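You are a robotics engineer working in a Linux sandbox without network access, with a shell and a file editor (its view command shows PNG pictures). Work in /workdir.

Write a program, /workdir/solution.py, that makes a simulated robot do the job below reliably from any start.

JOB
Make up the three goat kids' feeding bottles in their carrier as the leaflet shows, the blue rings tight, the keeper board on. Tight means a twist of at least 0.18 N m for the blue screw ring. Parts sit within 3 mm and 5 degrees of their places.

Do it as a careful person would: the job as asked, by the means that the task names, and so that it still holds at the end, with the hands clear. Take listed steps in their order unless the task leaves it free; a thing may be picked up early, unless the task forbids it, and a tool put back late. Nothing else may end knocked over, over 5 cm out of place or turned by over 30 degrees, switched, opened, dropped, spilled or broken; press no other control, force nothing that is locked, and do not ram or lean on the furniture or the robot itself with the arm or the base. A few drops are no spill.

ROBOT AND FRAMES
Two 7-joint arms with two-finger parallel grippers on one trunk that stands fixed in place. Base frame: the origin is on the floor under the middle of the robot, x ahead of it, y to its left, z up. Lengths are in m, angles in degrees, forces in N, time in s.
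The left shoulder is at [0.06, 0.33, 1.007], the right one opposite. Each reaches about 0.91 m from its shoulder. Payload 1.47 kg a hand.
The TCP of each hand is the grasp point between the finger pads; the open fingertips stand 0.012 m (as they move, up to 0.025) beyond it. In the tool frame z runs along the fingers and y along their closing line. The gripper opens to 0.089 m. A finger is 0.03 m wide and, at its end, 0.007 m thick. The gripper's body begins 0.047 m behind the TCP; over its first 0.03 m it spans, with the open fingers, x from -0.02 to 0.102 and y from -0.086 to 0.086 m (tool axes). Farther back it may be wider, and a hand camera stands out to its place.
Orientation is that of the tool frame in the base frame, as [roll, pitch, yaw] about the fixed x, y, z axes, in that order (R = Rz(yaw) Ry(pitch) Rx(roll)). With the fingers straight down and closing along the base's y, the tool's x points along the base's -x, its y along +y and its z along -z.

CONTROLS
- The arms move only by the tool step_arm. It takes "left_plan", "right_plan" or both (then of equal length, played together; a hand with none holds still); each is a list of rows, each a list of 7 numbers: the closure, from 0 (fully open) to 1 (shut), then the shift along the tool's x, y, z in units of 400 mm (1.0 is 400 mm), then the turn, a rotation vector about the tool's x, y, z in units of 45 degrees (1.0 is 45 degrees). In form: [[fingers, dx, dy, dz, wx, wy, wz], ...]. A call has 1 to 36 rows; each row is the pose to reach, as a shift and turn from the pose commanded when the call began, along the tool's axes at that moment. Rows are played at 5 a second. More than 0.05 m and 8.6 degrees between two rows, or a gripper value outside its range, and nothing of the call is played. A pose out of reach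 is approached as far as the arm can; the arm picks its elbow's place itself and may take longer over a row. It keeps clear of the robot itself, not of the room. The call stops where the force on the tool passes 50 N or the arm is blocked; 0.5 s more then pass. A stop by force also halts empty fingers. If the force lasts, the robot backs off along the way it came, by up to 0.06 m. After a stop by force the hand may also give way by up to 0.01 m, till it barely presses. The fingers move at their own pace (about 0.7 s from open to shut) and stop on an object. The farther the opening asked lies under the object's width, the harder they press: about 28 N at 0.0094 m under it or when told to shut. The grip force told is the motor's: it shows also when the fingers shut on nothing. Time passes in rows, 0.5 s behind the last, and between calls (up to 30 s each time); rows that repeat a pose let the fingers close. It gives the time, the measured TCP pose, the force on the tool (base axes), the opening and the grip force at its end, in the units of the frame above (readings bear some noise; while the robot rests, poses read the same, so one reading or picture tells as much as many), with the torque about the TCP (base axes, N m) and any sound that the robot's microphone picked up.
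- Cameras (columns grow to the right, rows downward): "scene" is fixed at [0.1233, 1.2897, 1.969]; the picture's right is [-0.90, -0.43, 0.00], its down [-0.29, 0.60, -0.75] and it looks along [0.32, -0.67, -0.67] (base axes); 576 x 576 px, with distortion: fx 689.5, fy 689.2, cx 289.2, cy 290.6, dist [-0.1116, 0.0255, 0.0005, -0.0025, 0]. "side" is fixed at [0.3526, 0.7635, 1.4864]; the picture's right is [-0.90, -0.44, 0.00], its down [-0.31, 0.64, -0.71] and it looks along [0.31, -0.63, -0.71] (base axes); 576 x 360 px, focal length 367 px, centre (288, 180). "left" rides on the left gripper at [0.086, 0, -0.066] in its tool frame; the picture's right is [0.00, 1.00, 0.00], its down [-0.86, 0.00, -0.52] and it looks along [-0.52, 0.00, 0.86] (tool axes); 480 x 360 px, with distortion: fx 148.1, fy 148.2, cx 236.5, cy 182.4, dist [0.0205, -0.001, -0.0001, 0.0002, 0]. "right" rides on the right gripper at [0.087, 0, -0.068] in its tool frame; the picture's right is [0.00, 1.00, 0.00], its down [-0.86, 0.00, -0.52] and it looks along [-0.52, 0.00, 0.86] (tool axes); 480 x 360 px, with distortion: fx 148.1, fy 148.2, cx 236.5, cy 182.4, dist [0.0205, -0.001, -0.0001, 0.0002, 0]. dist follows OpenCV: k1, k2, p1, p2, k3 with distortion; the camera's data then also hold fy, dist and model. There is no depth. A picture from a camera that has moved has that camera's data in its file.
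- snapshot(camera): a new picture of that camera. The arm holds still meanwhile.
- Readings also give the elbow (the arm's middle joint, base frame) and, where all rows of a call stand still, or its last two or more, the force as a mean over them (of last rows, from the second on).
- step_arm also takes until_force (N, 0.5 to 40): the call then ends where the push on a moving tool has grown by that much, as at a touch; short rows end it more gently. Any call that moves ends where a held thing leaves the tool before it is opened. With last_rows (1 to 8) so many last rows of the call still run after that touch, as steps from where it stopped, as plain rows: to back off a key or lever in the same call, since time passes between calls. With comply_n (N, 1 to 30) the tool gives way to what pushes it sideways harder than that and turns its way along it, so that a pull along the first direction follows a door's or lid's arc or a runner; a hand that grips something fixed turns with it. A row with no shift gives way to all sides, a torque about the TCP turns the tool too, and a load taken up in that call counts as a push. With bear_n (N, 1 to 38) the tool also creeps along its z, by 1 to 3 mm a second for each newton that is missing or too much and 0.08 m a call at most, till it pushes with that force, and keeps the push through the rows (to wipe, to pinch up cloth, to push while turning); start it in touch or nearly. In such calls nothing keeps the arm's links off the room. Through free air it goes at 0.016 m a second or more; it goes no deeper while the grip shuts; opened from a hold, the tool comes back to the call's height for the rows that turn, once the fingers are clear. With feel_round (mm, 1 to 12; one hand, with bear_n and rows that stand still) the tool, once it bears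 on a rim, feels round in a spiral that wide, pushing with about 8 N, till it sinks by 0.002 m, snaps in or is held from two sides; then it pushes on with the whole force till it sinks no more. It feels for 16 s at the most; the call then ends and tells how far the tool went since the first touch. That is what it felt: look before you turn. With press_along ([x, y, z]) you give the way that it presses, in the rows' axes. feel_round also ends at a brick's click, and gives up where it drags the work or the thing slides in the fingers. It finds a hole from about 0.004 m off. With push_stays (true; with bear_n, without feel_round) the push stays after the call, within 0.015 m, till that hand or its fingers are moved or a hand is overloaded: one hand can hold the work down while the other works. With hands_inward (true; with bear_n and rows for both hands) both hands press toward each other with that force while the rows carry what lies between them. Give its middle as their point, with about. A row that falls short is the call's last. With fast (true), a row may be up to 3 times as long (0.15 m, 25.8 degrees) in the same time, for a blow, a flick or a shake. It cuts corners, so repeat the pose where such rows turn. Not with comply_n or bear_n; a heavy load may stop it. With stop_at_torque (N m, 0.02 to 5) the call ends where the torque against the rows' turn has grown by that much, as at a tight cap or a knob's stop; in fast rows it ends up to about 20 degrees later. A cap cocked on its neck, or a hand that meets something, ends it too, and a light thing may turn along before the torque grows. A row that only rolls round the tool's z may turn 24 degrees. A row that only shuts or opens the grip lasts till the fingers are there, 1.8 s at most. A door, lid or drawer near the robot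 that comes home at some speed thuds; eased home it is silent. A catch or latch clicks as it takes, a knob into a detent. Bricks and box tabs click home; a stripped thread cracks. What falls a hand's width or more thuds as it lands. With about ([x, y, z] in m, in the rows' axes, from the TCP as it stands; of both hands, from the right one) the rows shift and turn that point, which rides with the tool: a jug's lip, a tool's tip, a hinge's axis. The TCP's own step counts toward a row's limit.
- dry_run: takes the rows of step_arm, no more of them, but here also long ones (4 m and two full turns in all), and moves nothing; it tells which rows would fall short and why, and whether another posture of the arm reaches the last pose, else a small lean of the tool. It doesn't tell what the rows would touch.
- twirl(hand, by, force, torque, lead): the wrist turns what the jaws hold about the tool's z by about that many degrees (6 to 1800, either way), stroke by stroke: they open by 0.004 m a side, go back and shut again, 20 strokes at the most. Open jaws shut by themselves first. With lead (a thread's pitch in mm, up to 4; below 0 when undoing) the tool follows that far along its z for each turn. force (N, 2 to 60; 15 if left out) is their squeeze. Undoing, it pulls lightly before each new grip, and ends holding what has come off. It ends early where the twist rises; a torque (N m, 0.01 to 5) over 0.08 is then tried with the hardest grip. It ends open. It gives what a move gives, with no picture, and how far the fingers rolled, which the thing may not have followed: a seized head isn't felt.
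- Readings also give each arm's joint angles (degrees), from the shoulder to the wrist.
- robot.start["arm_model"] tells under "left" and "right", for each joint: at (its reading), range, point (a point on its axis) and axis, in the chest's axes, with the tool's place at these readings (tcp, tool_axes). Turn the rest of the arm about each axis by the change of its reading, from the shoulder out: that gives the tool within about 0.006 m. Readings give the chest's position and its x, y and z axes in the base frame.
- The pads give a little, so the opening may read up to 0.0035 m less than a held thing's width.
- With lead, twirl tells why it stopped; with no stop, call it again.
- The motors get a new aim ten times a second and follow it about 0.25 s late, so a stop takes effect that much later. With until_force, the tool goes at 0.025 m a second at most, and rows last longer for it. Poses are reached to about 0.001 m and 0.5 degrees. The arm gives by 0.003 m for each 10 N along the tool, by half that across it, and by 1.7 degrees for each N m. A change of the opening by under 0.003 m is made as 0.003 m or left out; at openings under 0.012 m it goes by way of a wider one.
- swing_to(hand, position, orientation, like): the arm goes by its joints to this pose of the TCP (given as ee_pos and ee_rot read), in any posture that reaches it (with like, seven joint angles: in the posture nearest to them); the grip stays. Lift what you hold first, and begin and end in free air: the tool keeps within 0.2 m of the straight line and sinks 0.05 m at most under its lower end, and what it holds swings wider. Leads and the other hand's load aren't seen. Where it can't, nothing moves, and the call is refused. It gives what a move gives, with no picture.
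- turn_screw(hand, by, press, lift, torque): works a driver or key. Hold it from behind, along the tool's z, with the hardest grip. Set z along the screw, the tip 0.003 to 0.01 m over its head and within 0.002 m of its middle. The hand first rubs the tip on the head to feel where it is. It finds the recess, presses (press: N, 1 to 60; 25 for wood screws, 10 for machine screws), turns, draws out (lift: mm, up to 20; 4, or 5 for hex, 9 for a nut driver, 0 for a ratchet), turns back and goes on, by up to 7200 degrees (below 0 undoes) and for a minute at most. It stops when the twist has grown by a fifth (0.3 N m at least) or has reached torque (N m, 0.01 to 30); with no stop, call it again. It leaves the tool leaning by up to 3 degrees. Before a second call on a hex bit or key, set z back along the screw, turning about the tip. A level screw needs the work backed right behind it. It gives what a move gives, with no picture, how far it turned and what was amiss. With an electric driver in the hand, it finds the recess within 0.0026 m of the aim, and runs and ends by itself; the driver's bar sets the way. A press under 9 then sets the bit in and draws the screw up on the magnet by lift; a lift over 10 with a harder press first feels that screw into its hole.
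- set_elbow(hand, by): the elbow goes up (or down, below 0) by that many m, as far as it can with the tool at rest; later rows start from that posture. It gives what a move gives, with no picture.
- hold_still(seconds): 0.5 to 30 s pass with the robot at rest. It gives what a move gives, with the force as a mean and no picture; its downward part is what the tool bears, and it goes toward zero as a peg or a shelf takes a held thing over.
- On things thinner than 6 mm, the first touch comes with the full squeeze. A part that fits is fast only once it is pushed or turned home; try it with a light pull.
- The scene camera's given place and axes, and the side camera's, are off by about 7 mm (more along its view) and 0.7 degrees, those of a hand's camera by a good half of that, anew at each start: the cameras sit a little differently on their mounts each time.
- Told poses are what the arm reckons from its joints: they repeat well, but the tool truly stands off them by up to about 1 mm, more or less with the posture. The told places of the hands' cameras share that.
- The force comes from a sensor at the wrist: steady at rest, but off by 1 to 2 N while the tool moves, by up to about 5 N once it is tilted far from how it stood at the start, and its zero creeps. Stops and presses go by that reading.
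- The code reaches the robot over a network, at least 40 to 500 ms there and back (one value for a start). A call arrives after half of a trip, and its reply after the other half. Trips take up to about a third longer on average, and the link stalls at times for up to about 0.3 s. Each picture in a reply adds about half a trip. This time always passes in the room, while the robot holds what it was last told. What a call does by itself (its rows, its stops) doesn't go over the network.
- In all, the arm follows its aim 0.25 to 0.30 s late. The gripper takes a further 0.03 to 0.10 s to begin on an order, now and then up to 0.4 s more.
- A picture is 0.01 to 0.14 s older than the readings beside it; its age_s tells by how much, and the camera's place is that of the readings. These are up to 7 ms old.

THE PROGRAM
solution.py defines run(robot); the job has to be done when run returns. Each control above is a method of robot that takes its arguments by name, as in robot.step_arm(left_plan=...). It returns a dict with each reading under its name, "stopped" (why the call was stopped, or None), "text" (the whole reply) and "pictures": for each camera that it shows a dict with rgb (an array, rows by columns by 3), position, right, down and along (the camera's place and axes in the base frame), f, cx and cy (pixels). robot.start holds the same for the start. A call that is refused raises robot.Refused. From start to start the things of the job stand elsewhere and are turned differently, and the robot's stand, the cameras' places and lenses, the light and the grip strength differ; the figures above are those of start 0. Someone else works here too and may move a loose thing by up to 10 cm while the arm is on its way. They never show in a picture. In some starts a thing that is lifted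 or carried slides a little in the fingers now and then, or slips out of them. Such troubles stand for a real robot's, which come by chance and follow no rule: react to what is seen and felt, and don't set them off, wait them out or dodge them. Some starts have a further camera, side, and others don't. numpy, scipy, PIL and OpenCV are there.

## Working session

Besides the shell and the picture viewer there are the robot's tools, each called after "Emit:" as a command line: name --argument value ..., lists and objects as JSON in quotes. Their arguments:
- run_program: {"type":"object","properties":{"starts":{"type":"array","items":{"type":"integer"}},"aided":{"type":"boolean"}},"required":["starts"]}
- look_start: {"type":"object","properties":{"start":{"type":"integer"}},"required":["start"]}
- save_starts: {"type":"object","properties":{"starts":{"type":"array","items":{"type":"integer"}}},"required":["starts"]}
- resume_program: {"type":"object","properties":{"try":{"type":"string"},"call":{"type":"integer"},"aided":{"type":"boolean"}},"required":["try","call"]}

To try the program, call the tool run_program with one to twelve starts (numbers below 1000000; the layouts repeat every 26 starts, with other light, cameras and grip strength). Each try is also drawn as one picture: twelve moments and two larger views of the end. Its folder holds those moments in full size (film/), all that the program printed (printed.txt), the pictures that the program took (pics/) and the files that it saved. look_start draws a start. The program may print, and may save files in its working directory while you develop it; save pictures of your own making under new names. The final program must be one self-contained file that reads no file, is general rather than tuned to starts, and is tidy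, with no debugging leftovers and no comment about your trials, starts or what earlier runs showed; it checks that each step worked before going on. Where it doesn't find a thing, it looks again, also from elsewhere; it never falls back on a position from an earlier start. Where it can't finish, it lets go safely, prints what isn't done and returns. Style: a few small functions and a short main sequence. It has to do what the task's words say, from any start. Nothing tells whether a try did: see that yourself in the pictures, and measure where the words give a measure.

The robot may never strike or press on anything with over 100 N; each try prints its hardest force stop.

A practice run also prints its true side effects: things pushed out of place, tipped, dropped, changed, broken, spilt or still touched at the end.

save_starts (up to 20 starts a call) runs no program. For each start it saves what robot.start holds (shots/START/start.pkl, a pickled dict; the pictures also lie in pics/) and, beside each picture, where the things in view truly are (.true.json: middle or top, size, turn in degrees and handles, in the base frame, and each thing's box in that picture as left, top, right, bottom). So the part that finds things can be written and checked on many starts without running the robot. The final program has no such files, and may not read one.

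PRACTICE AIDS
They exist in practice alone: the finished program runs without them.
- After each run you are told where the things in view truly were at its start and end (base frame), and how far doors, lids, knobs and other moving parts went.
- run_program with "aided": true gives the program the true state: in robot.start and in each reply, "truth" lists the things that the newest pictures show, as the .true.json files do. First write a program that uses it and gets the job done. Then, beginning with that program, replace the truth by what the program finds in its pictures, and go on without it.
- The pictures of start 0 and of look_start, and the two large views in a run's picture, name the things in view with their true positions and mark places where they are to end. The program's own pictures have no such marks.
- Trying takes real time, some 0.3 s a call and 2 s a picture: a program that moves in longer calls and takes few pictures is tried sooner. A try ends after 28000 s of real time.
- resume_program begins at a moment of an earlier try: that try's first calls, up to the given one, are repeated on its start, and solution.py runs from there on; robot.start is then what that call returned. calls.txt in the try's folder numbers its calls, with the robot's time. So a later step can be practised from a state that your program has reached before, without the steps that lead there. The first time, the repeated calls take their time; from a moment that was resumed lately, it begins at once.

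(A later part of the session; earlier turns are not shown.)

Emit:
run_program --starts '[52,53,54,55,56,57,58,59,60,61,62,64]' --aided true

```text
start 52: the program ran to its end; ended at 820 s after 489 calls; force stops 0; side effects: none; picture: runs/028_start52/film.png
truly, at the start (base frame, m): wooden bottle carrier middle [0.729, 0.137, 0.807], turned -87.0 degrees; square feeding bottle middle [0.555, 0.38, 0.799], turned -103.0 degrees; yellow flow valve middle [0.568, -0.014, 0.751], turned -116.0 degrees; red rubber teat middle [0.714, -0.063, 0.764], turned -65.0 degrees; square feeding bottle middle [0.565, 0.515, 0.799], turned -71.0 degrees; yellow flow valve middle [0.605, -0.1, 0.751], turned -87.0 degrees; red rubber teat middle [0.728, -0.139, 0.764], turned -98.0 degrees; square feeding bottle middle [0.718, 0.391, 0.799], turned -105.0 degrees; yellow flow valve middle [0.619, -0.166, 0.751], turned -71.0 degrees; red rubber teat middle [0.695, -0.215, 0.764], turned -81.0 degrees; dark keeper board middle [0.592, 0.185, 0.746], turned -101.0 degrees; blue screw ring middle [0.844, -0.05, 0.751], turned 24.0 degrees; blue screw ring middle [0.776, -0.054, 0.751], turned -4.0 degrees; blue screw ring middle [0.795, -0.155, 0.751], turned -22.0 degrees
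truly, at the end (base frame, m): wooden bottle carrier middle [0.729, 0.137, 0.807], turned -87.0 degrees; square feeding bottle middle [0.729, 0.137, 0.814], turned -90.0 degrees; yellow flow valve middle [0.732, 0.052, 0.876], turned -108.0 degrees; red rubber teat middle [0.732, 0.052, 0.899], turned -88.0 degrees; square feeding bottle middle [0.732, 0.053, 0.814], turned -90.0 degrees; yellow flow valve middle [0.729, 0.137, 0.876], turned -68.0 degrees; red rubber teat middle [0.728, 0.137, 0.899], turned -85.0 degrees; square feeding bottle middle [0.725, 0.221, 0.814], turned -90.0 degrees; yellow flow valve middle [0.725, 0.221, 0.876], turned -43.0 degrees; red rubber teat middle [0.725, 0.221, 0.899], turned -59.0 degrees; dark keeper board middle [0.729, 0.137, 0.862], turned -88.0 degrees; blue screw ring middle [0.725, 0.221, 0.87], turned 17.0 degrees; blue screw ring middle [0.729, 0.137, 0.87], turned -10.0 degrees; blue screw ring middle [0.732, 0.053, 0.87], turned -29.0 degrees

start 53: the program ran to its end; ended at 1037 s after 536 calls; force stops 0; side effects: none; picture: runs/028_start53/film.png
truly, at the start (base frame, m): wooden bottle carrier middle [0.75, 0.152, 0.807], turned -97.0 degrees; square feeding bottle middle [0.625, 0.331, 0.799], turned -77.0 degrees; yellow flow valve middle [0.652, -0.133, 0.751], turned -82.0 degrees; red rubber teat middle [0.668, -0.068, 0.764], turned -86.0 degrees; square feeding bottle middle [0.661, 0.528, 0.799], turned -60.0 degrees; yellow flow valve middle [0.582, -0.092, 0.751], turned -123.0 degrees; red rubber teat middle [0.739, -0.176, 0.764], turned -96.0 degrees; square feeding bottle middle [0.746, 0.366, 0.799], turned -94.0 degrees; yellow flow valve middle [0.586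, -0.217, 0.751], turned -80.0 degrees; red rubber teat middle [0.655, -0.191, 0.764], turned -92.0 degrees; dark keeper board middle [0.571, 0.125, 0.746], turned -83.0 degrees; blue screw ring middle [0.764, -0.061, 0.751], turned 30.0 degrees; blue screw ring middle [0.866, -0.152, 0.751], turned 3.0 degrees; blue screw ring middle [0.741, -0.251, 0.751], turned -7.0 degrees
truly, at the end (base frame, m): wooden bottle carrier middle [0.75, 0.152, 0.807], turned -97.0 degrees; square feeding bottle middle [0.739, 0.069, 0.814], turned -99.0 degrees; yellow flow valve middle [0.75, 0.152, 0.876], turned -67.0 degrees; red rubber teat middle [0.739, 0.068, 0.899], turned -73.0 degrees; square feeding bottle middle [0.75, 0.152, 0.814], turned -100.0 degrees; yellow flow valve middle [0.739, 0.069, 0.876], turned -106.0 degrees; red rubber teat middle [0.76, 0.235, 0.899], turned -62.0 degrees; square feeding bottle middle [0.76, 0.235, 0.814], turned -100.0 degrees; yellow flow valve middle [0.76, 0.235, 0.876], turned -42.0 degrees; red rubber teat middle [0.75, 0.152, 0.899], turned -61.0 degrees; dark keeper board middle [0.75, 0.152, 0.862], turned -98.0 degrees; blue screw ring middle [0.739, 0.069, 0.87], turned 4.0 degrees; blue screw ring middle [0.76, 0.235, 0.87], turned 6.0 degrees; blue screw ring middle [0.75, 0.152, 0.87], turned 32.0 degrees

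start 54: the program ran to its end; ended at 1106 s after 713 calls; force stops 0; side effects: none; picture: runs/028_start54/film.png
truly, at the start (base frame, m): wooden bottle carrier middle [0.717, 0.18, 0.807], turned -90.0 degrees; square feeding bottle middle [0.625, 0.412, 0.799], turned -93.0 degrees; yellow flow valve middle [0.573, -0.028, 0.751], turned -105.0 degrees; red rubber teat middle [0.647, -0.029, 0.764], turned -117.0 degrees; square feeding bottle middle [0.606, 0.53, 0.799], turned -59.0 degrees; yellow flow valve middle [0.558, -0.113, 0.751], turned -87.0 degrees; red rubber teat middle [0.735, -0.141, 0.764], turned -120.0 degrees; square feeding bottle middle [0.74, 0.467, 0.799], turned -81.0 degrees; yellow flow valve middle [0.668, -0.096, 0.751], turned -92.0 degrees; red rubber teat middle [0.649, -0.231, 0.764], turned -76.0 degrees; dark keeper board middle [0.6, 0.196, 0.746], turned -94.0 degrees; blue screw ring middle [0.771, -0.039, 0.751], turned 25.0 degrees; blue screw ring middle [0.808, -0.112, 0.751], turned -25.0 degrees; blue screw ring middle [0.745, -0.251, 0.751], turned -7.0 degrees
truly, at the end (base frame, m): wooden bottle carrier middle [0.716, 0.18, 0.807], turned -90.0 degrees; square feeding bottle middle [0.717, 0.263, 0.814], turned -90.0 degrees; yellow flow valve middle [0.717, 0.18, 0.876], turned -83.0 degrees; red rubber teat middle [0.717, 0.096, 0.899], turned -108.0 degrees; square feeding bottle middle [0.717, 0.096, 0.814], turned -92.0 degrees; yellow flow valve middle [0.717, 0.096, 0.876], turned -67.0 degrees; red rubber teat middle [0.717, 0.263, 0.899], turned -94.0 degrees; square feeding bottle middle [0.716, 0.18, 0.814], turned -92.0 degrees; yellow flow valve middle [0.717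, 0.263, 0.876], turned -63.0 degrees; red rubber teat middle [0.716, 0.18, 0.899], turned -46.0 degrees; dark keeper board middle [0.611, 0.277, 0.746], turned -94.0 degrees; blue screw ring middle [0.717, 0.096, 0.87], turned -31.0 degrees; blue screw ring middle [0.716, 0.18, 0.87], turned -38.0 degrees; blue screw ring middle [0.717, 0.263, 0.87], turned 6.0 degrees
Stopped: a board could not be gripped. Not fitted: board

start 55: the program ran to its end; ended at 702 s after 313 calls; force stops 0; side effects: none; picture: runs/028_start55/film.png
truly, at the start (base frame, m): wooden bottle carrier middle [0.729, 0.147, 0.807], turned -85.0 degrees; square feeding bottle middle [0.617, 0.328, 0.799], turned -79.0 degrees; yellow flow valve middle [0.556, -0.063, 0.751], turned -68.0 degrees; red rubber teat middle [0.649, -0.064, 0.764], turned -100.0 degrees; square feeding bottle middle [0.697, 0.531, 0.799], turned -89.0 degrees; yellow flow valve middle [0.567, -0.132, 0.751], turned -82.0 degrees; red rubber teat middle [0.745, -0.164, 0.764], turned -108.0 degrees; square feeding bottle middle [0.708, 0.397, 0.799], turned -98.0 degrees; yellow flow valve middle [0.621, -0.193, 0.751], turned -117.0 degrees; red rubber teat middle [0.683, -0.224, 0.764], turned -77.0 degrees; dark keeper board middle [0.586, 0.122, 0.746], turned -89.0 degrees; blue screw ring middle [0.745, -0.079, 0.751], turned 28.0 degrees; blue screw ring middle [0.832, -0.025, 0.751], turned 34.0 degrees; blue screw ring middle [0.88, -0.106, 0.751], turned 23.0 degrees
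truly, at the end (base frame, m): wooden bottle carrier middle [0.729, 0.147, 0.807], turned -85.0 degrees; square feeding bottle middle [0.545, 0.466, 0.766], turned -157.0 degrees; yellow flow valve middle [0.556, -0.063, 0.751], turned -68.0 degrees; red rubber teat middle [0.649, -0.064, 0.764], turned -100.0 degrees; square feeding bottle middle [0.697, 0.531, 0.799], turned -89.0 degrees; yellow flow valve middle [0.567, -0.132, 0.751], turned -82.0 degrees; red rubber teat middle [0.745, -0.164, 0.764], turned -108.0 degrees; square feeding bottle middle [0.708, 0.397, 0.799], turned -98.0 degrees; yellow flow valve middle [0.621, -0.193, 0.751], turned -117.0 degrees; red rubber teat middle [0.683, -0.224, 0.764], turned -77.0 degrees; dark keeper board middle [0.586, 0.122, 0.746], turned -89.0 degrees; blue screw ring middle [0.745, -0.079, 0.751], turned 28.0 degrees; blue screw ring middle [0.832, -0.025, 0.751], turned 34.0 degrees; blue screw ring middle [0.88, -0.106, 0.751], turned 23.0 degrees
Stopped: a bottle is lost. Not fitted: bottle, bottle, bottle, valve, valve, valve, teat, teat, teat, ring, ring, ring, board

start 56: the program ran to its end; ended at 999 s after 512 calls; force stops 0; side effects: none; picture: runs/028_start56/film.png
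truly, at the start (base frame, m): wooden bottle carrier middle [0.725, 0.176, 0.807], turned -77.0 degrees; square feeding bottle middle [0.575, 0.397, 0.799], turned -63.0 degrees; yellow flow valve middle [0.662, -0.081, 0.751], turned -76.0 degrees; red rubber teat middle [0.716, -0.035, 0.764], turned -90.0 degrees; square feeding bottle middle [0.605, 0.524, 0.799], turned -97.0 degrees; yellow flow valve middle [0.564, -0.092, 0.751], turned -83.0 degrees; red rubber teat middle [0.706, -0.142, 0.764], turned -99.0 degrees; square feeding bottle middle [0.681, 0.415, 0.799], turned -85.0 degrees; yellow flow valve middle [0.584, -0.206, 0.751], turned -96.0 degrees; red rubber teat middle [0.657, -0.24, 0.764], turned -115.0 degrees; dark keeper board middle [0.576, 0.116, 0.746], turned -83.0 degrees; blue screw ring middle [0.779, -0.077, 0.751], turned 4.0 degrees; blue screw ring middle [0.87, -0.115, 0.751], turned -9.0 degrees; blue screw ring middle [0.767, -0.209, 0.751], turned -6.0 degrees
truly, at the end (base frame, m): wooden bottle carrier middle [0.725, 0.176, 0.807], turned -77.0 degrees; square feeding bottle middle [0.744, 0.094, 0.814], turned -79.0 degrees; yellow flow valve middle [0.705, 0.257, 0.876], turned -52.0 degrees; red rubber teat middle [0.744, 0.093, 0.899], turned -85.0 degrees; square feeding bottle middle [0.706, 0.258, 0.814], turned -79.0 degrees; yellow flow valve middle [0.744, 0.093, 0.876], turned -68.0 degrees; red rubber teat middle [0.725, 0.175, 0.899], turned -69.0 degrees; square feeding bottle middle [0.725, 0.176, 0.814], turned -79.0 degrees; yellow flow valve middle [0.724, 0.175, 0.876], turned -65.0 degrees; red rubber teat middle [0.706, 0.257, 0.899], turned -82.0 degrees; dark keeper board middle [0.725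, 0.176, 0.862], turned -77.0 degrees; blue screw ring middle [0.744, 0.094, 0.87], turned -7.0 degrees; blue screw ring middle [0.706, 0.258, 0.87], turned 2.0 degrees; blue screw ring middle [0.725, 0.176, 0.87], turned 40.0 degrees

start 57: the program ran to its end; ended at 775 s after 485 calls; force stops 0; side effects: none; picture: runs/028_start57/film.png
truly, at the start (base frame, m): wooden bottle carrier middle [0.71, 0.15, 0.807], turned -84.0 degrees; square feeding bottle middle [0.549, 0.409, 0.799], turned -82.0 degrees; yellow flow valve middle [0.644, -0.123, 0.751], turned -99.0 degrees; red rubber teat middle [0.556, -0.007, 0.764], turned -112.0 degrees; square feeding bottle middle [0.632, 0.501, 0.799], turned -76.0 degrees; yellow flow valve middle [0.593, -0.066, 0.751], turned -101.0 degrees; red rubber teat middle [0.654, -0.043, 0.764], turned -95.0 degrees; square feeding bottle middle [0.742, 0.449, 0.799], turned -51.0 degrees; yellow flow valve middle [0.567, -0.163, 0.751], turned -55.0 degrees; red rubber teat middle [0.742, -0.19, 0.764], turned -60.0 degrees; dark keeper board middle [0.574, 0.183, 0.746], turned -99.0 degrees; blue screw ring middle [0.739, -0.065, 0.751], turned -30.0 degrees; blue screw ring middle [0.845, -0.101, 0.751], turned 16.0 degrees; blue screw ring middle [0.892, -0.181, 0.751], turned -30.0 degrees
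truly, at the end (base frame, m): wooden bottle carrier middle [0.709, 0.15, 0.807], turned -84.0 degrees; square feeding bottle middle [0.709, 0.15, 0.814], turned -86.0 degrees; yellow flow valve middle [0.7, 0.233, 0.876], turned -76.0 degrees; red rubber teat middle [0.717, 0.066, 0.899], turned -104.0 degrees; square feeding bottle middle [0.7, 0.233, 0.814], turned -86.0 degrees; yellow flow valve middle [0.709, 0.15, 0.876], turned -84.0 degrees; red rubber teat middle [0.709, 0.15, 0.899], turned -79.0 degrees; square feeding bottle middle [0.718, 0.066, 0.814], turned -86.0 degrees; yellow flow valve middle [0.717, 0.067, 0.876], turned -37.0 degrees; red rubber teat middle [0.7, 0.233, 0.899], turned -40.0 degrees; dark keeper board middle [0.71, 0.15, 0.862], turned -84.0 degrees; blue screw ring middle [0.718, 0.066, 0.87], turned -77.0 degrees; blue screw ring middle [0.709, 0.15, 0.87], turned 46.0 degrees; blue screw ring middle [0.7, 0.233, 0.87], turned -18.0 degrees

start 58: the program ran to its end; ended at 784 s after 468 calls; force stops 0; side effects: none; picture: runs/028_start58/film.png
truly, at the start (base frame, m): wooden bottle carrier middle [0.691, 0.117, 0.807], turned -90.0 degrees; square feeding bottle middle [0.616, 0.381, 0.799], turned -53.0 degrees; yellow flow valve middle [0.596, -0.048, 0.751], turned -97.0 degrees; red rubber teat middle [0.664, -0.069, 0.764], turned -90.0 degrees; square feeding bottle middle [0.591, 0.489, 0.799], turned -87.0 degrees; yellow flow valve middle [0.554, -0.114, 0.751], turned -86.0 degrees; red rubber teat middle [0.663, -0.134, 0.764], turned -98.0 degrees; square feeding bottle middle [0.728, 0.442, 0.799], turned -108.0 degrees; yellow flow valve middle [0.571, -0.177, 0.751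], turned -112.0 degrees; red rubber teat middle [0.676, -0.204, 0.764], turned -99.0 degrees; dark keeper board middle [0.58, 0.137, 0.746], turned -100.0 degrees; blue screw ring middle [0.785, 0.059, 0.751], turned -25.0 degrees; blue screw ring middle [0.755, -0.123, 0.751], turned 38.0 degrees; blue screw ring middle [0.864, -0.139, 0.751], turned -29.0 degrees
truly, at the end (base frame, m): wooden bottle carrier middle [0.691, 0.117, 0.807], turned -90.0 degrees; square feeding bottle middle [0.69, 0.033, 0.814], turned -93.0 degrees; yellow flow valve middle [0.691, 0.202, 0.876], turned -78.0 degrees; red rubber teat middle [0.691, 0.118, 0.899], turned -118.0 degrees; square feeding bottle middle [0.691, 0.117, 0.814], turned -93.0 degrees; yellow flow valve middle [0.69, 0.034, 0.876], turned -73.0 degrees; red rubber teat middle [0.69, 0.034, 0.899], turned -91.0 degrees; square feeding bottle middle [0.691, 0.201, 0.814], turned -93.0 degrees; yellow flow valve middle [0.691, 0.118, 0.876], turned -88.0 degrees; red rubber teat middle [0.691, 0.202, 0.899], turned -74.0 degrees; dark keeper board middle [0.691, 0.117, 0.862], turned -90.0 degrees; blue screw ring middle [0.69, 0.033, 0.87], turned -62.0 degrees; blue screw ring middle [0.691, 0.117, 0.87], turned 50.0 degrees; blue screw ring middle [0.691, 0.201, 0.87], turned -23.0 degrees

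start 59: the program ran to its end; ended at 852 s after 517 calls; force stops 0; side effects: none; picture: runs/028_start59/film.png
truly, at the start (base frame, m): wooden bottle carrier middle [0.742, 0.172, 0.807], turned -107.0 degrees; square feeding bottle middle [0.611, 0.343, 0.799], turned -83.0 degrees; yellow flow valve middle [0.572, -0.042, 0.751], turned -91.0 degrees; red rubber teat middle [0.669, -0.044, 0.764], turned -93.0 degrees; square feeding bottle middle [0.561, 0.449, 0.799], turned -107.0 degrees; yellow flow valve middle [0.555, -0.108, 0.751], turned -97.0 degrees; red rubber teat middle [0.67, -0.138, 0.764], turned -68.0 degrees; square feeding bottle middle [0.67, 0.468, 0.799], turned -94.0 degrees; yellow flow valve middle [0.591, -0.245, 0.751], turned -90.0 degrees; red rubber teat middle [0.658, -0.2, 0.764], turned -116.0 degrees; dark keeper board middle [0.579, 0.138, 0.746], turned -90.0 degrees; blue screw ring middle [0.767, -0.058, 0.751], turned -24.0 degrees; blue screw ring middle [0.854, -0.086, 0.751], turned 14.0 degrees; blue screw ring middle [0.751, -0.173, 0.751], turned 28.0 degrees
truly, at the end (base frame, m): wooden bottle carrier middle [0.741, 0.172, 0.807], turned -107.0 degrees; square feeding bottle middle [0.741, 0.172, 0.814], turned -110.0 degrees; yellow flow valve middle [0.741, 0.172, 0.876], turned -73.0 degrees; red rubber teat middle [0.717, 0.092, 0.899], turned -91.0 degrees; square feeding bottle middle [0.717, 0.092, 0.814], turned -110.0 degrees; yellow flow valve middle [0.717, 0.092, 0.876], turned -77.0 degrees; red rubber teat middle [0.741, 0.172, 0.899], turned -50.0 degrees; square feeding bottle middle [0.766, 0.252, 0.814], turned -109.0 degrees; yellow flow valve middle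 [0.765, 0.253, 0.876], turned -55.0 degrees; red rubber teat middle [0.765, 0.253, 0.899], turned -89.0 degrees; dark keeper board middle [0.742, 0.172, 0.862], turned -107.0 degrees; blue screw ring middle [0.717, 0.092, 0.87], turned -25.0 degrees; blue screw ring middle [0.766, 0.252, 0.87], turned 85.0 degrees; blue screw ring middle [0.741, 0.172, 0.87], turned 61.0 degrees

start 60: the program ran to its end; ended at 806 s after 510 calls; force stops 0; side effects: none; picture: runs/028_start60/film.png
truly, at the start (base frame, m): wooden bottle carrier middle [0.71, 0.151, 0.807], turned -99.0 degrees; square feeding bottle middle [0.572, 0.382, 0.799], turned -108.0 degrees; yellow flow valve middle [0.565, -0.02, 0.751], turned -73.0 degrees; red rubber teat middle [0.689, -0.069, 0.764], turned -91.0 degrees; square feeding bottle middle [0.603, 0.51, 0.799], turned -123.0 degrees; yellow flow valve middle [0.589, -0.131, 0.751], turned -127.0 degrees; red rubber teat middle [0.669, -0.124, 0.764], turned -90.0 degrees; square feeding bottle middle [0.772, 0.429, 0.799], turned -109.0 degrees; yellow flow valve middle [0.585, -0.243, 0.751], turned -122.0 degrees; red rubber teat middle [0.681, -0.22, 0.764], turned -55.0 degrees; dark keeper board middle [0.571, 0.169, 0.746], turned -84.0 degrees; blue screw ring middle [0.755, -0.101, 0.751], turned 22.0 degrees; blue screw ring middle [0.855, -0.129, 0.751], turned -1.0 degrees; blue screw ring middle [0.75, -0.201, 0.751], turned 30.0 degrees
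truly, at the end (base frame, m): wooden bottle carrier middle [0.71, 0.151, 0.807], turned -99.0 degrees; square feeding bottle middle [0.697, 0.068, 0.814], turned -101.0 degrees; yellow flow valve middle [0.697, 0.068, 0.876], turned -66.0 degrees; red rubber teat middle [0.697, 0.067, 0.899], turned -88.0 degrees; square feeding bottle middle [0.723, 0.234, 0.814], turned -101.0 degrees; yellow flow valve middle [0.71, 0.15, 0.876], turned -102.0 degrees; red rubber teat middle [0.71, 0.15, 0.899], turned -71.0 degrees; square feeding bottle middle [0.71, 0.151, 0.814], turned -101.0 degrees; yellow flow valve middle [0.723, 0.234, 0.876], turned -89.0 degrees; red rubber teat middle [0.723, 0.234, 0.899], turned -28.0 degrees; dark keeper board middle [0.71, 0.15, 0.862], turned -99.0 degrees; blue screw ring middle [0.697, 0.068, 0.87], turned 30.0 degrees; blue screw ring middle [0.723, 0.234, 0.87], turned -24.0 degrees; blue screw ring middle [0.71, 0.151, 0.87], turned 66.0 degrees

start 61: the program ran to its end; ended at 789 s after 484 calls; force stops 0; side effects: none; picture: runs/028_start61/film.png
truly, at the start (base frame, m): wooden bottle carrier middle [0.73, 0.18, 0.807], turned -82.0 degrees; square feeding bottle middle [0.588, 0.381, 0.799], turned -75.0 degrees; yellow flow valve middle [0.605, -0.044, 0.751], turned -83.0 degrees; red rubber teat middle [0.706, -0.076, 0.764], turned -113.0 degrees; square feeding bottle middle [0.583, 0.481, 0.799], turned -98.0 degrees; yellow flow valve middle [0.543, -0.15, 0.751], turned -89.0 degrees; red rubber teat middle [0.719, -0.148, 0.764], turned -94.0 degrees; square feeding bottle middle [0.693, 0.405, 0.799], turned -59.0 degrees; yellow flow valve middle [0.67, -0.237, 0.751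], turned -75.0 degrees; red rubber teat middle [0.646, -0.116, 0.764], turned -96.0 degrees; dark keeper board middle [0.614, 0.187, 0.746], turned -91.0 degrees; blue screw ring middle [0.768, -0.037, 0.751], turned -3.0 degrees; blue screw ring middle [0.793, -0.123, 0.751], turned 27.0 degrees; blue screw ring middle [0.795, -0.212, 0.751], turned 28.0 degrees
truly, at the end (base frame, m): wooden bottle carrier middle [0.729, 0.18, 0.807], turned -83.0 degrees; square feeding bottle middle [0.729, 0.18, 0.814], turned -85.0 degrees; yellow flow valve middle [0.729, 0.18, 0.876], turned -65.0 degrees; red rubber teat middle [0.729, 0.179, 0.899], turned -97.0 degrees; square feeding bottle middle [0.719, 0.263, 0.814], turned -86.0 degrees; yellow flow valve middle [0.739, 0.097, 0.876], turned -68.0 degrees; red rubber teat middle [0.719, 0.263, 0.899], turned -76.0 degrees; square feeding bottle middle [0.739, 0.097, 0.814], turned -85.0 degrees; yellow flow valve middle [0.719, 0.263, 0.876], turned -33.0 degrees; red rubber teat middle [0.739, 0.097, 0.899], turned -80.0 degrees; dark keeper board middle [0.729, 0.18, 0.862], turned -83.0 degrees; blue screw ring middle [0.739, 0.097, 0.87], turned -52.0 degrees; blue screw ring middle [0.729, 0.18, 0.87], turned 63.0 degrees; blue screw ring middle [0.719, 0.263, 0.87], turned 41.0 degrees

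start 62: the program ran to its end; ended at 830 s after 504 calls; force stops 0; side effects: none; picture: runs/028_start62/film.png
truly, at the start (base frame, m): wooden bottle carrier middle [0.711, 0.188, 0.807], turned -96.0 degrees; square feeding bottle middle [0.597, 0.4, 0.799], turned -82.0 degrees; yellow flow valve middle [0.555, -0.058, 0.751], turned -70.0 degrees; red rubber teat middle [0.642, 0.008, 0.764], turned -92.0 degrees; square feeding bottle middle [0.587, 0.495, 0.799], turned -107.0 degrees; yellow flow valve middle [0.613, -0.056, 0.751], turned -79.0 degrees; red rubber teat middle [0.674, -0.098, 0.764], turned -116.0 degrees; square feeding bottle middle [0.807, 0.397, 0.799], turned -71.0 degrees; yellow flow valve middle [0.553, -0.173, 0.751], turned -110.0 degrees; red rubber teat middle [0.683, -0.163, 0.764], turned -62.0 degrees; dark keeper board middle [0.553, 0.147, 0.746], turned -90.0 degrees; blue screw ring middle [0.736, -0.038, 0.751], turned 4.0 degrees; blue screw ring middle [0.802, -0.135, 0.751], turned -12.0 degrees; blue screw ring middle [0.76, -0.242, 0.751], turned 28.0 degrees
truly, at the end (base frame, m): wooden bottle carrier middle [0.711, 0.188, 0.807], turned -97.0 degrees; square feeding bottle middle [0.711, 0.188, 0.814], turned -99.0 degrees; yellow flow valve middle [0.712, 0.188, 0.876], turned -45.0 degrees; red rubber teat middle [0.712, 0.188, 0.899], turned -88.0 degrees; square feeding bottle middle [0.702, 0.105, 0.814], turned -99.0 degrees; yellow flow valve middle [0.721, 0.271, 0.876], turned -53.0 degrees; red rubber teat middle [0.701, 0.105, 0.899], turned -98.0 degrees; square feeding bottle middle [0.721, 0.271, 0.814], turned -99.0 degrees; yellow flow valve middle [0.701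, 0.105, 0.876], turned -82.0 degrees; red rubber teat middle [0.721, 0.272, 0.899], turned -38.0 degrees; dark keeper board middle [0.712, 0.188, 0.862], turned -97.0 degrees; blue screw ring middle [0.702, 0.105, 0.87], turned -39.0 degrees; blue screw ring middle [0.711, 0.188, 0.87], turned 24.0 degrees; blue screw ring middle [0.721, 0.271, 0.87], turned 33.0 degrees

start 64: the program ran to its end; ended at 966 s after 680 calls; force stops 0; side effects: none; picture: runs/028_start64/film.png
truly, at the start (base frame, m): wooden bottle carrier middle [0.735, 0.137, 0.807], turned -81.0 degrees; square feeding bottle middle [0.618, 0.389, 0.799], turned -55.0 degrees; yellow flow valve middle [0.57, -0.011, 0.751], turned -86.0 degrees; red rubber teat middle [0.662, -0.068, 0.764], turned -111.0 degrees; square feeding bottle middle [0.574, 0.495, 0.799], turned -85.0 degrees; yellow flow valve middle [0.562, -0.111, 0.751], turned -89.0 degrees; red rubber teat middle [0.689, -0.133, 0.764], turned -93.0 degrees; square feeding bottle middle [0.715, 0.394, 0.799], turned -100.0 degrees; yellow flow valve middle [0.627, -0.131, 0.751], turned -57.0 degrees; red rubber teat middle [0.676, -0.244, 0.764], turned -87.0 degrees; dark keeper board middle [0.569, 0.175, 0.746], turned -94.0 degrees; blue screw ring middle [0.772, -0.075, 0.751], turned 12.0 degrees; blue screw ring middle [0.891, -0.132, 0.751], turned -32.0 degrees; blue screw ring middle [0.746, -0.218, 0.751], turned 2.0 degrees
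truly, at the end (base frame, m): wooden bottle carrier middle [0.734, 0.138, 0.807], turned -81.0 degrees; square feeding bottle middle [0.747, 0.055, 0.814], turned -83.0 degrees; yellow flow valve middle [0.734, 0.138, 0.876], turned -72.0 degrees; red rubber teat middle [0.746, 0.055, 0.899], turned -106.0 degrees; square feeding bottle middle [0.734, 0.138, 0.814], turned -84.0 degrees; yellow flow valve middle [0.746, 0.055, 0.876], turned -74.0 degrees; red rubber teat middle [0.734, 0.138, 0.899], turned -75.0 degrees; square feeding bottle middle [0.721, 0.221, 0.814], turned -83.0 degrees; yellow flow valve middle [0.721, 0.221, 0.876], turned -33.0 degrees; red rubber teat middle [0.721, 0.22, 0.899], turned -58.0 degrees; dark keeper board middle [0.734, 0.138, 0.862], turned -81.0 degrees; blue screw ring middle [0.747, 0.055, 0.87], turned -30.0 degrees; blue screw ring middle [0.721, 0.221, 0.87], turned -15.0 degrees; blue screw ring middle [0.734, 0.138, 0.87], turned 38.0 degrees
```

```bash
cd /workdir; W=130 dev/brief 028 | grep -v "heard: thud\|TEXT.*held thing left" | head -90
```

```text
== runs/028_start52 13 done; passes 3; twists 0.34 0.29 0.26   820.4 END cpu 54
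== runs/028_start53 13 done; passes 3; twists 0.28 0.27 0.26  1036.5 END cpu 54
 125.9    SLIP? #16 bottle e[1.3 0.0 4.0] tilt0/0 y0.6 open 0.0351
 165.9    SLIP? #20 bottle e[0.0 -0.9 10.2] tilt0/0 y0.9 open 0.0351
 219.6   MOVED #26 target [ 0.571 -0.079] by [-80.3 52.8] valve e[-0.2 0.7 0.4] tilt0/0
 219.6 take #26 left False valve [ 0.571 -0.079  0.74 ] h-38 l15 open 0.0279
 585.9    SLIP? #56 ring e[-2.6 0.0 -0.6] tilt0/0 open 0.0435
 773.1    SLIP? #63 ring e[-0.3 0.8 2.6] tilt2/0 open 0.0432
 947.5    DROP left [0.5717, 0.1242, 0.9087] 0.0 board {'name': 'dark keeper board', 'centre': [0.579, 0.126, 0.746], 'size': [0.2
 947.5 TROUBLE in aim the left arm stopped: stopped in row 4 (left hand): the held thing left the tool; the commanded pose is now 
 989.9   SEARCHED board e[-1.4 0.4 -0.0] tilt0/0 y-0.3
== runs/028_start54 12 done; passes 2; twists 0.27 0.35 0.30  1105.4 END cpu 56
 341.3   sits teat False [-0.2 1.0 -0.3] tilt 0.0 s0.47 ([0.717, 0.263, 0.899], 0)
 341.3 TROUBLE in fit_part a teat did not stay in its place call 186
 355.4    SLIP? #48 teat e[3.1 0.3 0.8] tilt0/0 open 0.0145
 828.0   MOVED #65 target [0.609 0.267] by [9.0 70.6] board e[-1.8 -9.7 -0.0] tilt0/0 y-0.1
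 828.0 take #65 left False board [0.609 0.267 0.74 ] h-94 l15 open 0.0725
 832.3   MOVED #66 target [0.611 0.278] by [1.4 10.2] board e[-0.4 0.5 -0.0] tilt0/0 y-0.1
 832.3 take #66 left False board [0.611 0.278 0.74 ] h-94 l15 open 0.0725
 838.6 take #67 left False board [0.61  0.277 0.74 ] h-94 l15 open 0.0725
 844.1 take #68 left False board [0.61  0.277 0.74 ] h-94 l15 open 0.0725
 849.7 take #69 left False board [0.61  0.278 0.74 ] h-94 l15 open 0.0725
 856.8 take #70 left False board [0.611 0.278 0.74 ] h-94 l15 open 0.0725
 862.2 take #71 left False board [0.61  0.277 0.74 ] h-94 l15 open 0.0725
 867.8 take #72 left False board [0.611 0.278 0.74 ] h-94 l15 open 0.0725
 873.3 take #73 left False board [0.611 0.277 0.74 ] h-94 l15 open 0.0725
 878.8 take #74 left False board [0.61  0.278 0.74 ] h-94 l15 open 0.0725
 878.8 TROUBLE in fetch a board could not be gripped call 511
 884.3 take #75 left False board [0.61  0.278 0.74 ] h-94 l15 open 0.0725
 889.9 take #76 left False board [0.611 0.278 0.74 ] h-94 l15 open 0.0725
 895.4 take #77 left False board [0.61  0.278 0.74 ] h-94 l15 open 0.0725
 900.9 take #78 left False board [0.61  0.278 0.74 ] h-94 l15 open 0.0725
 906.5 take #79 left False board [0.61  0.277 0.74 ] h-94 l15 open 0.0725
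 912.2 take #80 left False board [0.61  0.277 0.74 ] h-94 l15 open 0.0725
 917.7 take #81 left False board [0.61  0.277 0.74 ] h-94 l15 open 0.0725
 923.3 take #82 left False board [0.61  0.277 0.74 ] h-94 l15 open 0.0725
 928.8 take #83 left False board [0.61  0.277 0.74 ] h-94 l15 open 0.0725
 934.4 take #84 left False board [0.61  0.277 0.74 ] h-94 l15 open 0.0725
 934.4 TROUBLE in fetch a board could not be gripped call 561
 939.9 take #85 left False board [0.611 0.277 0.74 ] h-94 l15 open 0.0725
 945.3 take #86 left False board [0.611 0.278 0.74 ] h-94 l15 open 0.0725
 950.8 take #87 left False board [0.61  0.278 0.74 ] h-94 l15 open 0.0725
 956.4 take #88 left False board [0.611 0.277 0.74 ] h-94 l15 open 0.0725
 961.9 take #89 left False board [0.611 0.277 0.74 ] h-94 l15 open 0.0725
 967.4 take #90 left False board [0.61  0.277 0.74 ] h-94 l15 open 0.0725
 972.9 take #91 left False board [0.61  0.278 0.74 ] h-94 l15 open 0.0725
 978.4 take #92 left False board [0.611 0.278 0.74 ] h-94 l15 open 0.0725
 983.8 take #93 left False board [0.611 0.277 0.74 ] h-94 l15 open 0.0725
 989.4 take #94 left False board [0.611 0.277 0.74 ] h-94 l15 open 0.0725
 989.4 TROUBLE in fetch a board could not be gripped call 611
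 995.0 take #95 left False board [0.61  0.278 0.74 ] h-94 l15 open 0.0725
1000.5 take #96 left False board [0.61  0.277 0.74 ] h-94 l15 open 0.0725
1006.0 take #97 left False board [0.61  0.278 0.74 ] h-94 l15 open 0.0725
1011.5 take #98 left False board [0.611 0.277 0.74 ] h-94 l15 open 0.0725
1017.0 take #99 left False board [0.611 0.278 0.74 ] h-94 l15 open 0.0725
1022.4 take #100 left False board [0.61  0.278 0.74 ] h-94 l15 open 0.0725
1028.0 take #101 left False board [0.611 0.277 0.74 ] h-94 l15 open 0.0725
1033.6 take #102 left False board [0.61  0.277 0.74 ] h-94 l15 open 0.0725
1039.2 take #103 left False board [0.611 0.277 0.74 ] h-94 l15 open 0.0725
1044.7 take #104 left False board [0.611 0.278 0.74 ] h-94 l15 open 0.0725
1044.7 TROUBLE in fetch a board could not be gripped call 661
1050.2 take #105 left False board [0.61  0.277 0.74 ] h-94 l15 open 0.0725
1055.7 take #106 left False board [0.611 0.277 0.74 ] h-94 l15 open 0.0725
1061.2 take #107 left False board [0.611 0.278 0.74 ] h-94 l15 open 0.0725
1066.7 take #108 left False board [0.611 0.277 0.74 ] h-94 l15 open 0.0725
1072.2 take #109 left False board [0.611 0.277 0.74 ] h-94 l15 open 0.0725
1077.7 take #110 left False board [0.611 0.278 0.74 ] h-94 l15 open 0.0725
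1083.2 take #111 left False board [0.61  0.278 0.74 ] h-94 l15 open 0.0725
1088.7 take #112 left False board [0.61  0.278 0.74 ] h-94 l15 open 0.0725
1094.2 take #113 left False board [0.611 0.277 0.74 ] h-94 l15 open 0.0725
1099.8 take #114 left False board [0.61  0.278 0.74 ] h-94 l15 open 0.0725
1099.8 TROUBLE in fetch a board could not be gripped call 711
== runs/028_start55 0 done; passes 0; twists   701.4 END cpu 75
  80.1    DROP left [0.6425, 0.2585, 1.0233] 0.0 bottle {'name': 'square feeding bottle', 'centre': [0.708, 0.397, 0.799], 'size':
  80.1 TROUBLE in aim the left arm stopped: stopped in row 7 (left hand): the held thing left the tool; the commanded pose is now 
 221.2 TROUBLE in search a bottle is lost call 99
 240.2   MOVED #39 target [0.559 0.433] by [-83.9 175.3] bottle e[14.4 -32.9 33.0] tilt90/0 y0.2
 240.2 take #39 left False bottle [0.559 0.433 0.74 ] h-47 l15 open 0.0493
 244.5   MOVED #40 side [0.697 0.528] by [-0.9 9.3] bottle e[0.5 -2.9 -0.0] tilt0/0 y-1.7
 244.5   UNSEEN #40 bottle e[14.4 -32.9 33.0] tilt90/0 y0.2
 247.4   UNSEEN #41 bottle e[14.4 -32.9 33.0] tilt90/0 y0.2
 383.3 TROUBLE in search a bottle is lost call 171
 399.1   UNSEEN #69 bottle e[14.4 -32.9 33.0] tilt90/0 y0.2
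 401.8   UNSEEN #70 bottle e[14.4 -32.9 33.0] tilt90/0 y0.2
 539.1 TROUBLE in search a bottle is lost call 241
 555.1   UNSEEN #98 bottle e[14.4 -32.9 33.0] tilt90/0 y0.2
 558.1   UNSEEN #99 bottle e[14.4 -32.9 33.0] tilt90/0 y0.2
 694.0 TROUBLE in search a bottle is lost call 311
== runs/028_start56 13 done; passes 3; twists 0.29 0.35 0.43   998.9 END cpu 49
 316.5   MOVED #38 target [ 0.8   -0.152] by [94.1 -10.4] teat e[-0.6 0.7 0.0] tilt0/0
```

```bash
cd /workdir && wc -l src/*.py && cat src/a_head* src/b_shapes*
```

```text
   15 src/a_head.py
   98 src/b_shapes.py
  159 src/c_view.py
  117 src/d_find.py
  120 src/e_arm.py
   77 src/f_plan.py
  476 src/g_job.py
 1062 total
"""Make up three feeding bottles in their carrier: bottles, valves, teats, rings, keeper board.

Things are found by colour in the hand cameras and measured by fitting their outlines to edges.
The left arm assembles; the right arm passes it whatever it cannot take itself.
"""
import copy
from contextlib import suppress

import cv2
import numpy as np
from scipy.spatial import cKDTree
from scipy.spatial.transform import Rotation

UP = np.array([0.0, 0.0, 1.0])
TABLE, TABLE_EDGE = 0.74, 0.5


# ---------------------------------------------------------------- shapes

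def disc(radius, z, x=0.0):
    a = np.linspace(0, 2 * np.pi, 32, endpoint=False)
    return np.column_stack([x + radius * np.cos(a), radius * np.sin(a), np.full(32, z)])


def slab(half_x, half_y, z, x=0.0, corner=0.0002):
    """A rectangle with rounded corners."""
    a = np.radians([q + d for q in (0, 90, 180, 270) for d in (0.01, 30, 60, 89.99)])
    xs = np.sign(np.cos(a)) * (half_x - corner) + corner * np.cos(a)
    ys = np.sign(np.sin(a)) * (half_y - corner) + corner * np.sin(a)
    return np.column_stack([x + xs, ys, np.full(16, z)])


POCKETS, POSTS = (-0.084, 0.0, 0.084), (-0.128, 0.128)
# Height of each part's foot over the carrier's when it is home.
SEATS = {'bottle': .015, 'valve': .125, 'teat': .135, 'ring': .119, 'board': .116}
# Convex pieces of each kind, as stacks of outlines over the middle of its foot.
SOLIDS = {
    'bottle': [[slab(.026, .026, .004, corner=.0083), slab(.026, .026, .0874, corner=.0083), disc(.0217, .097)],
               [disc(.0177, .097), disc(.0177, .118)]],
    'valve': [[disc(.0175, .0083), disc(.0175, .0102)], [disc(.008, .0102), disc(.007, .0225)],
              [disc(.0144, 0), disc(.0144, .0083)]],
    'teat': [[disc(.017, 0), disc(.017, .004)], [disc(.011, .004), disc(.011, .018), disc(.0065, .0296)],
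             [disc(.006, .0296), disc(.0062, .043), disc(.0035, .0478)]],
    'ring': [[disc(.0214, 0), disc(.0214, .022)]],
    'board': [[slab(.1423, .0296, .011)]],
    'carrier': [[slab(.1418, .0389, .003), slab(.1418, .0389, .0522)]]
    + [[disc(.0096, .0522, x), disc(.0096, .1164, x)] for x in POSTS],
    'leaflet': [[slab(.209, .008, 0) - (0, .0875, 0)], [slab(.21, .0965, 0)],
                [slab(.21, .001, 0) - (0, .0955, 0), slab(.21, .001, .265) + (0, .028, 0)]]}
# Rims of the openings in their tops.
OPENINGS = {'bottle': [disc(.0147, .118)], 'ring': [disc(.0112, .022)],
            'board': [disc(.024, .011, x) for x in POCKETS],
            'carrier': [slab(.0266, .0268, .0495, x) for x in POCKETS]}
# CHANNEL is the mix of red, green and blue in which a kind stands out.
# HUE is its log(red / green) and log(blue / green), and how far a pixel may be off them.
CHANNEL = {'bottle': (0, 0, 1), 'valve': (.5, .5, -1), 'teat': (1, -1, 0), 'ring': (-.5, -.5, 1),
           'board': (1, -1, 0), 'carrier': (1, 0, -1), 'leaflet': (2, -2, 0)}
HUE = {'bottle': (.17, .11, .06), 'valve': (.29, -.52, .28), 'teat': (.92, .01, .28), 'ring': (-.16, .51, .28),
       'board': (.49, .04, .14), 'carrier': (.4, -.16, .14), 'leaflet': (.21, .08, .1)}
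YAWS = {'bottle': range(-125, -45, 15), 'board': range(-180, 0, 4), 'carrier': range(-180, 0, 4),
        'leaflet': range(-130, -49, 4)}


class Thing:
    """A part, with the middle of its foot and its axes in the base frame.

    The carrier's load lists the parts fitted so far, each as its kind and its place along the carrier."""

    def __init__(self, kind, p, yaw=0.0, load=()):
        self.kind, self.p, self.R, self.load = kind, np.array(p, float), turn_about(UP, yaw), list(load)

    @property
    def yaw(self):
        return heading_of(self.R)

    @property
    def tilt(self):
        return np.degrees(np.arccos(np.clip(self.R[2, 2], -1, 1)))

    @property
    def upright(self):
        return self.tilt < 20

    def at(self, points):
        return self.p + np.asarray(points) @ self.R.T

    @property
    def corners(self):
        return self.at(np.vstack([outline for stack in SOLIDS[self.kind] for outline in stack]))

    @property
    def middle(self):
        return self.corners.mean(0)

    def seated(self, kind, x):
        return Thing(kind, self.at((x, 0, SEATS[kind])), self.yaw)

    @property
    def riders(self):
        return [self.seated(*entry) for entry in self.load]


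def turn_about(axis, degrees):
    return Rotation.from_rotvec(axis * degrees, degrees=True).as_matrix()


def heading_of(R):
    return np.degrees(np.arctan2(R[1, 0], R[0, 0]))


def fingertip(opening):
    """How far the fingertips stand beyond the TCP."""
    return 0.055 * np.sqrt(1 - (0.64 - (0.089 - opening) / 0.11) ** 2) - 0.0302
```

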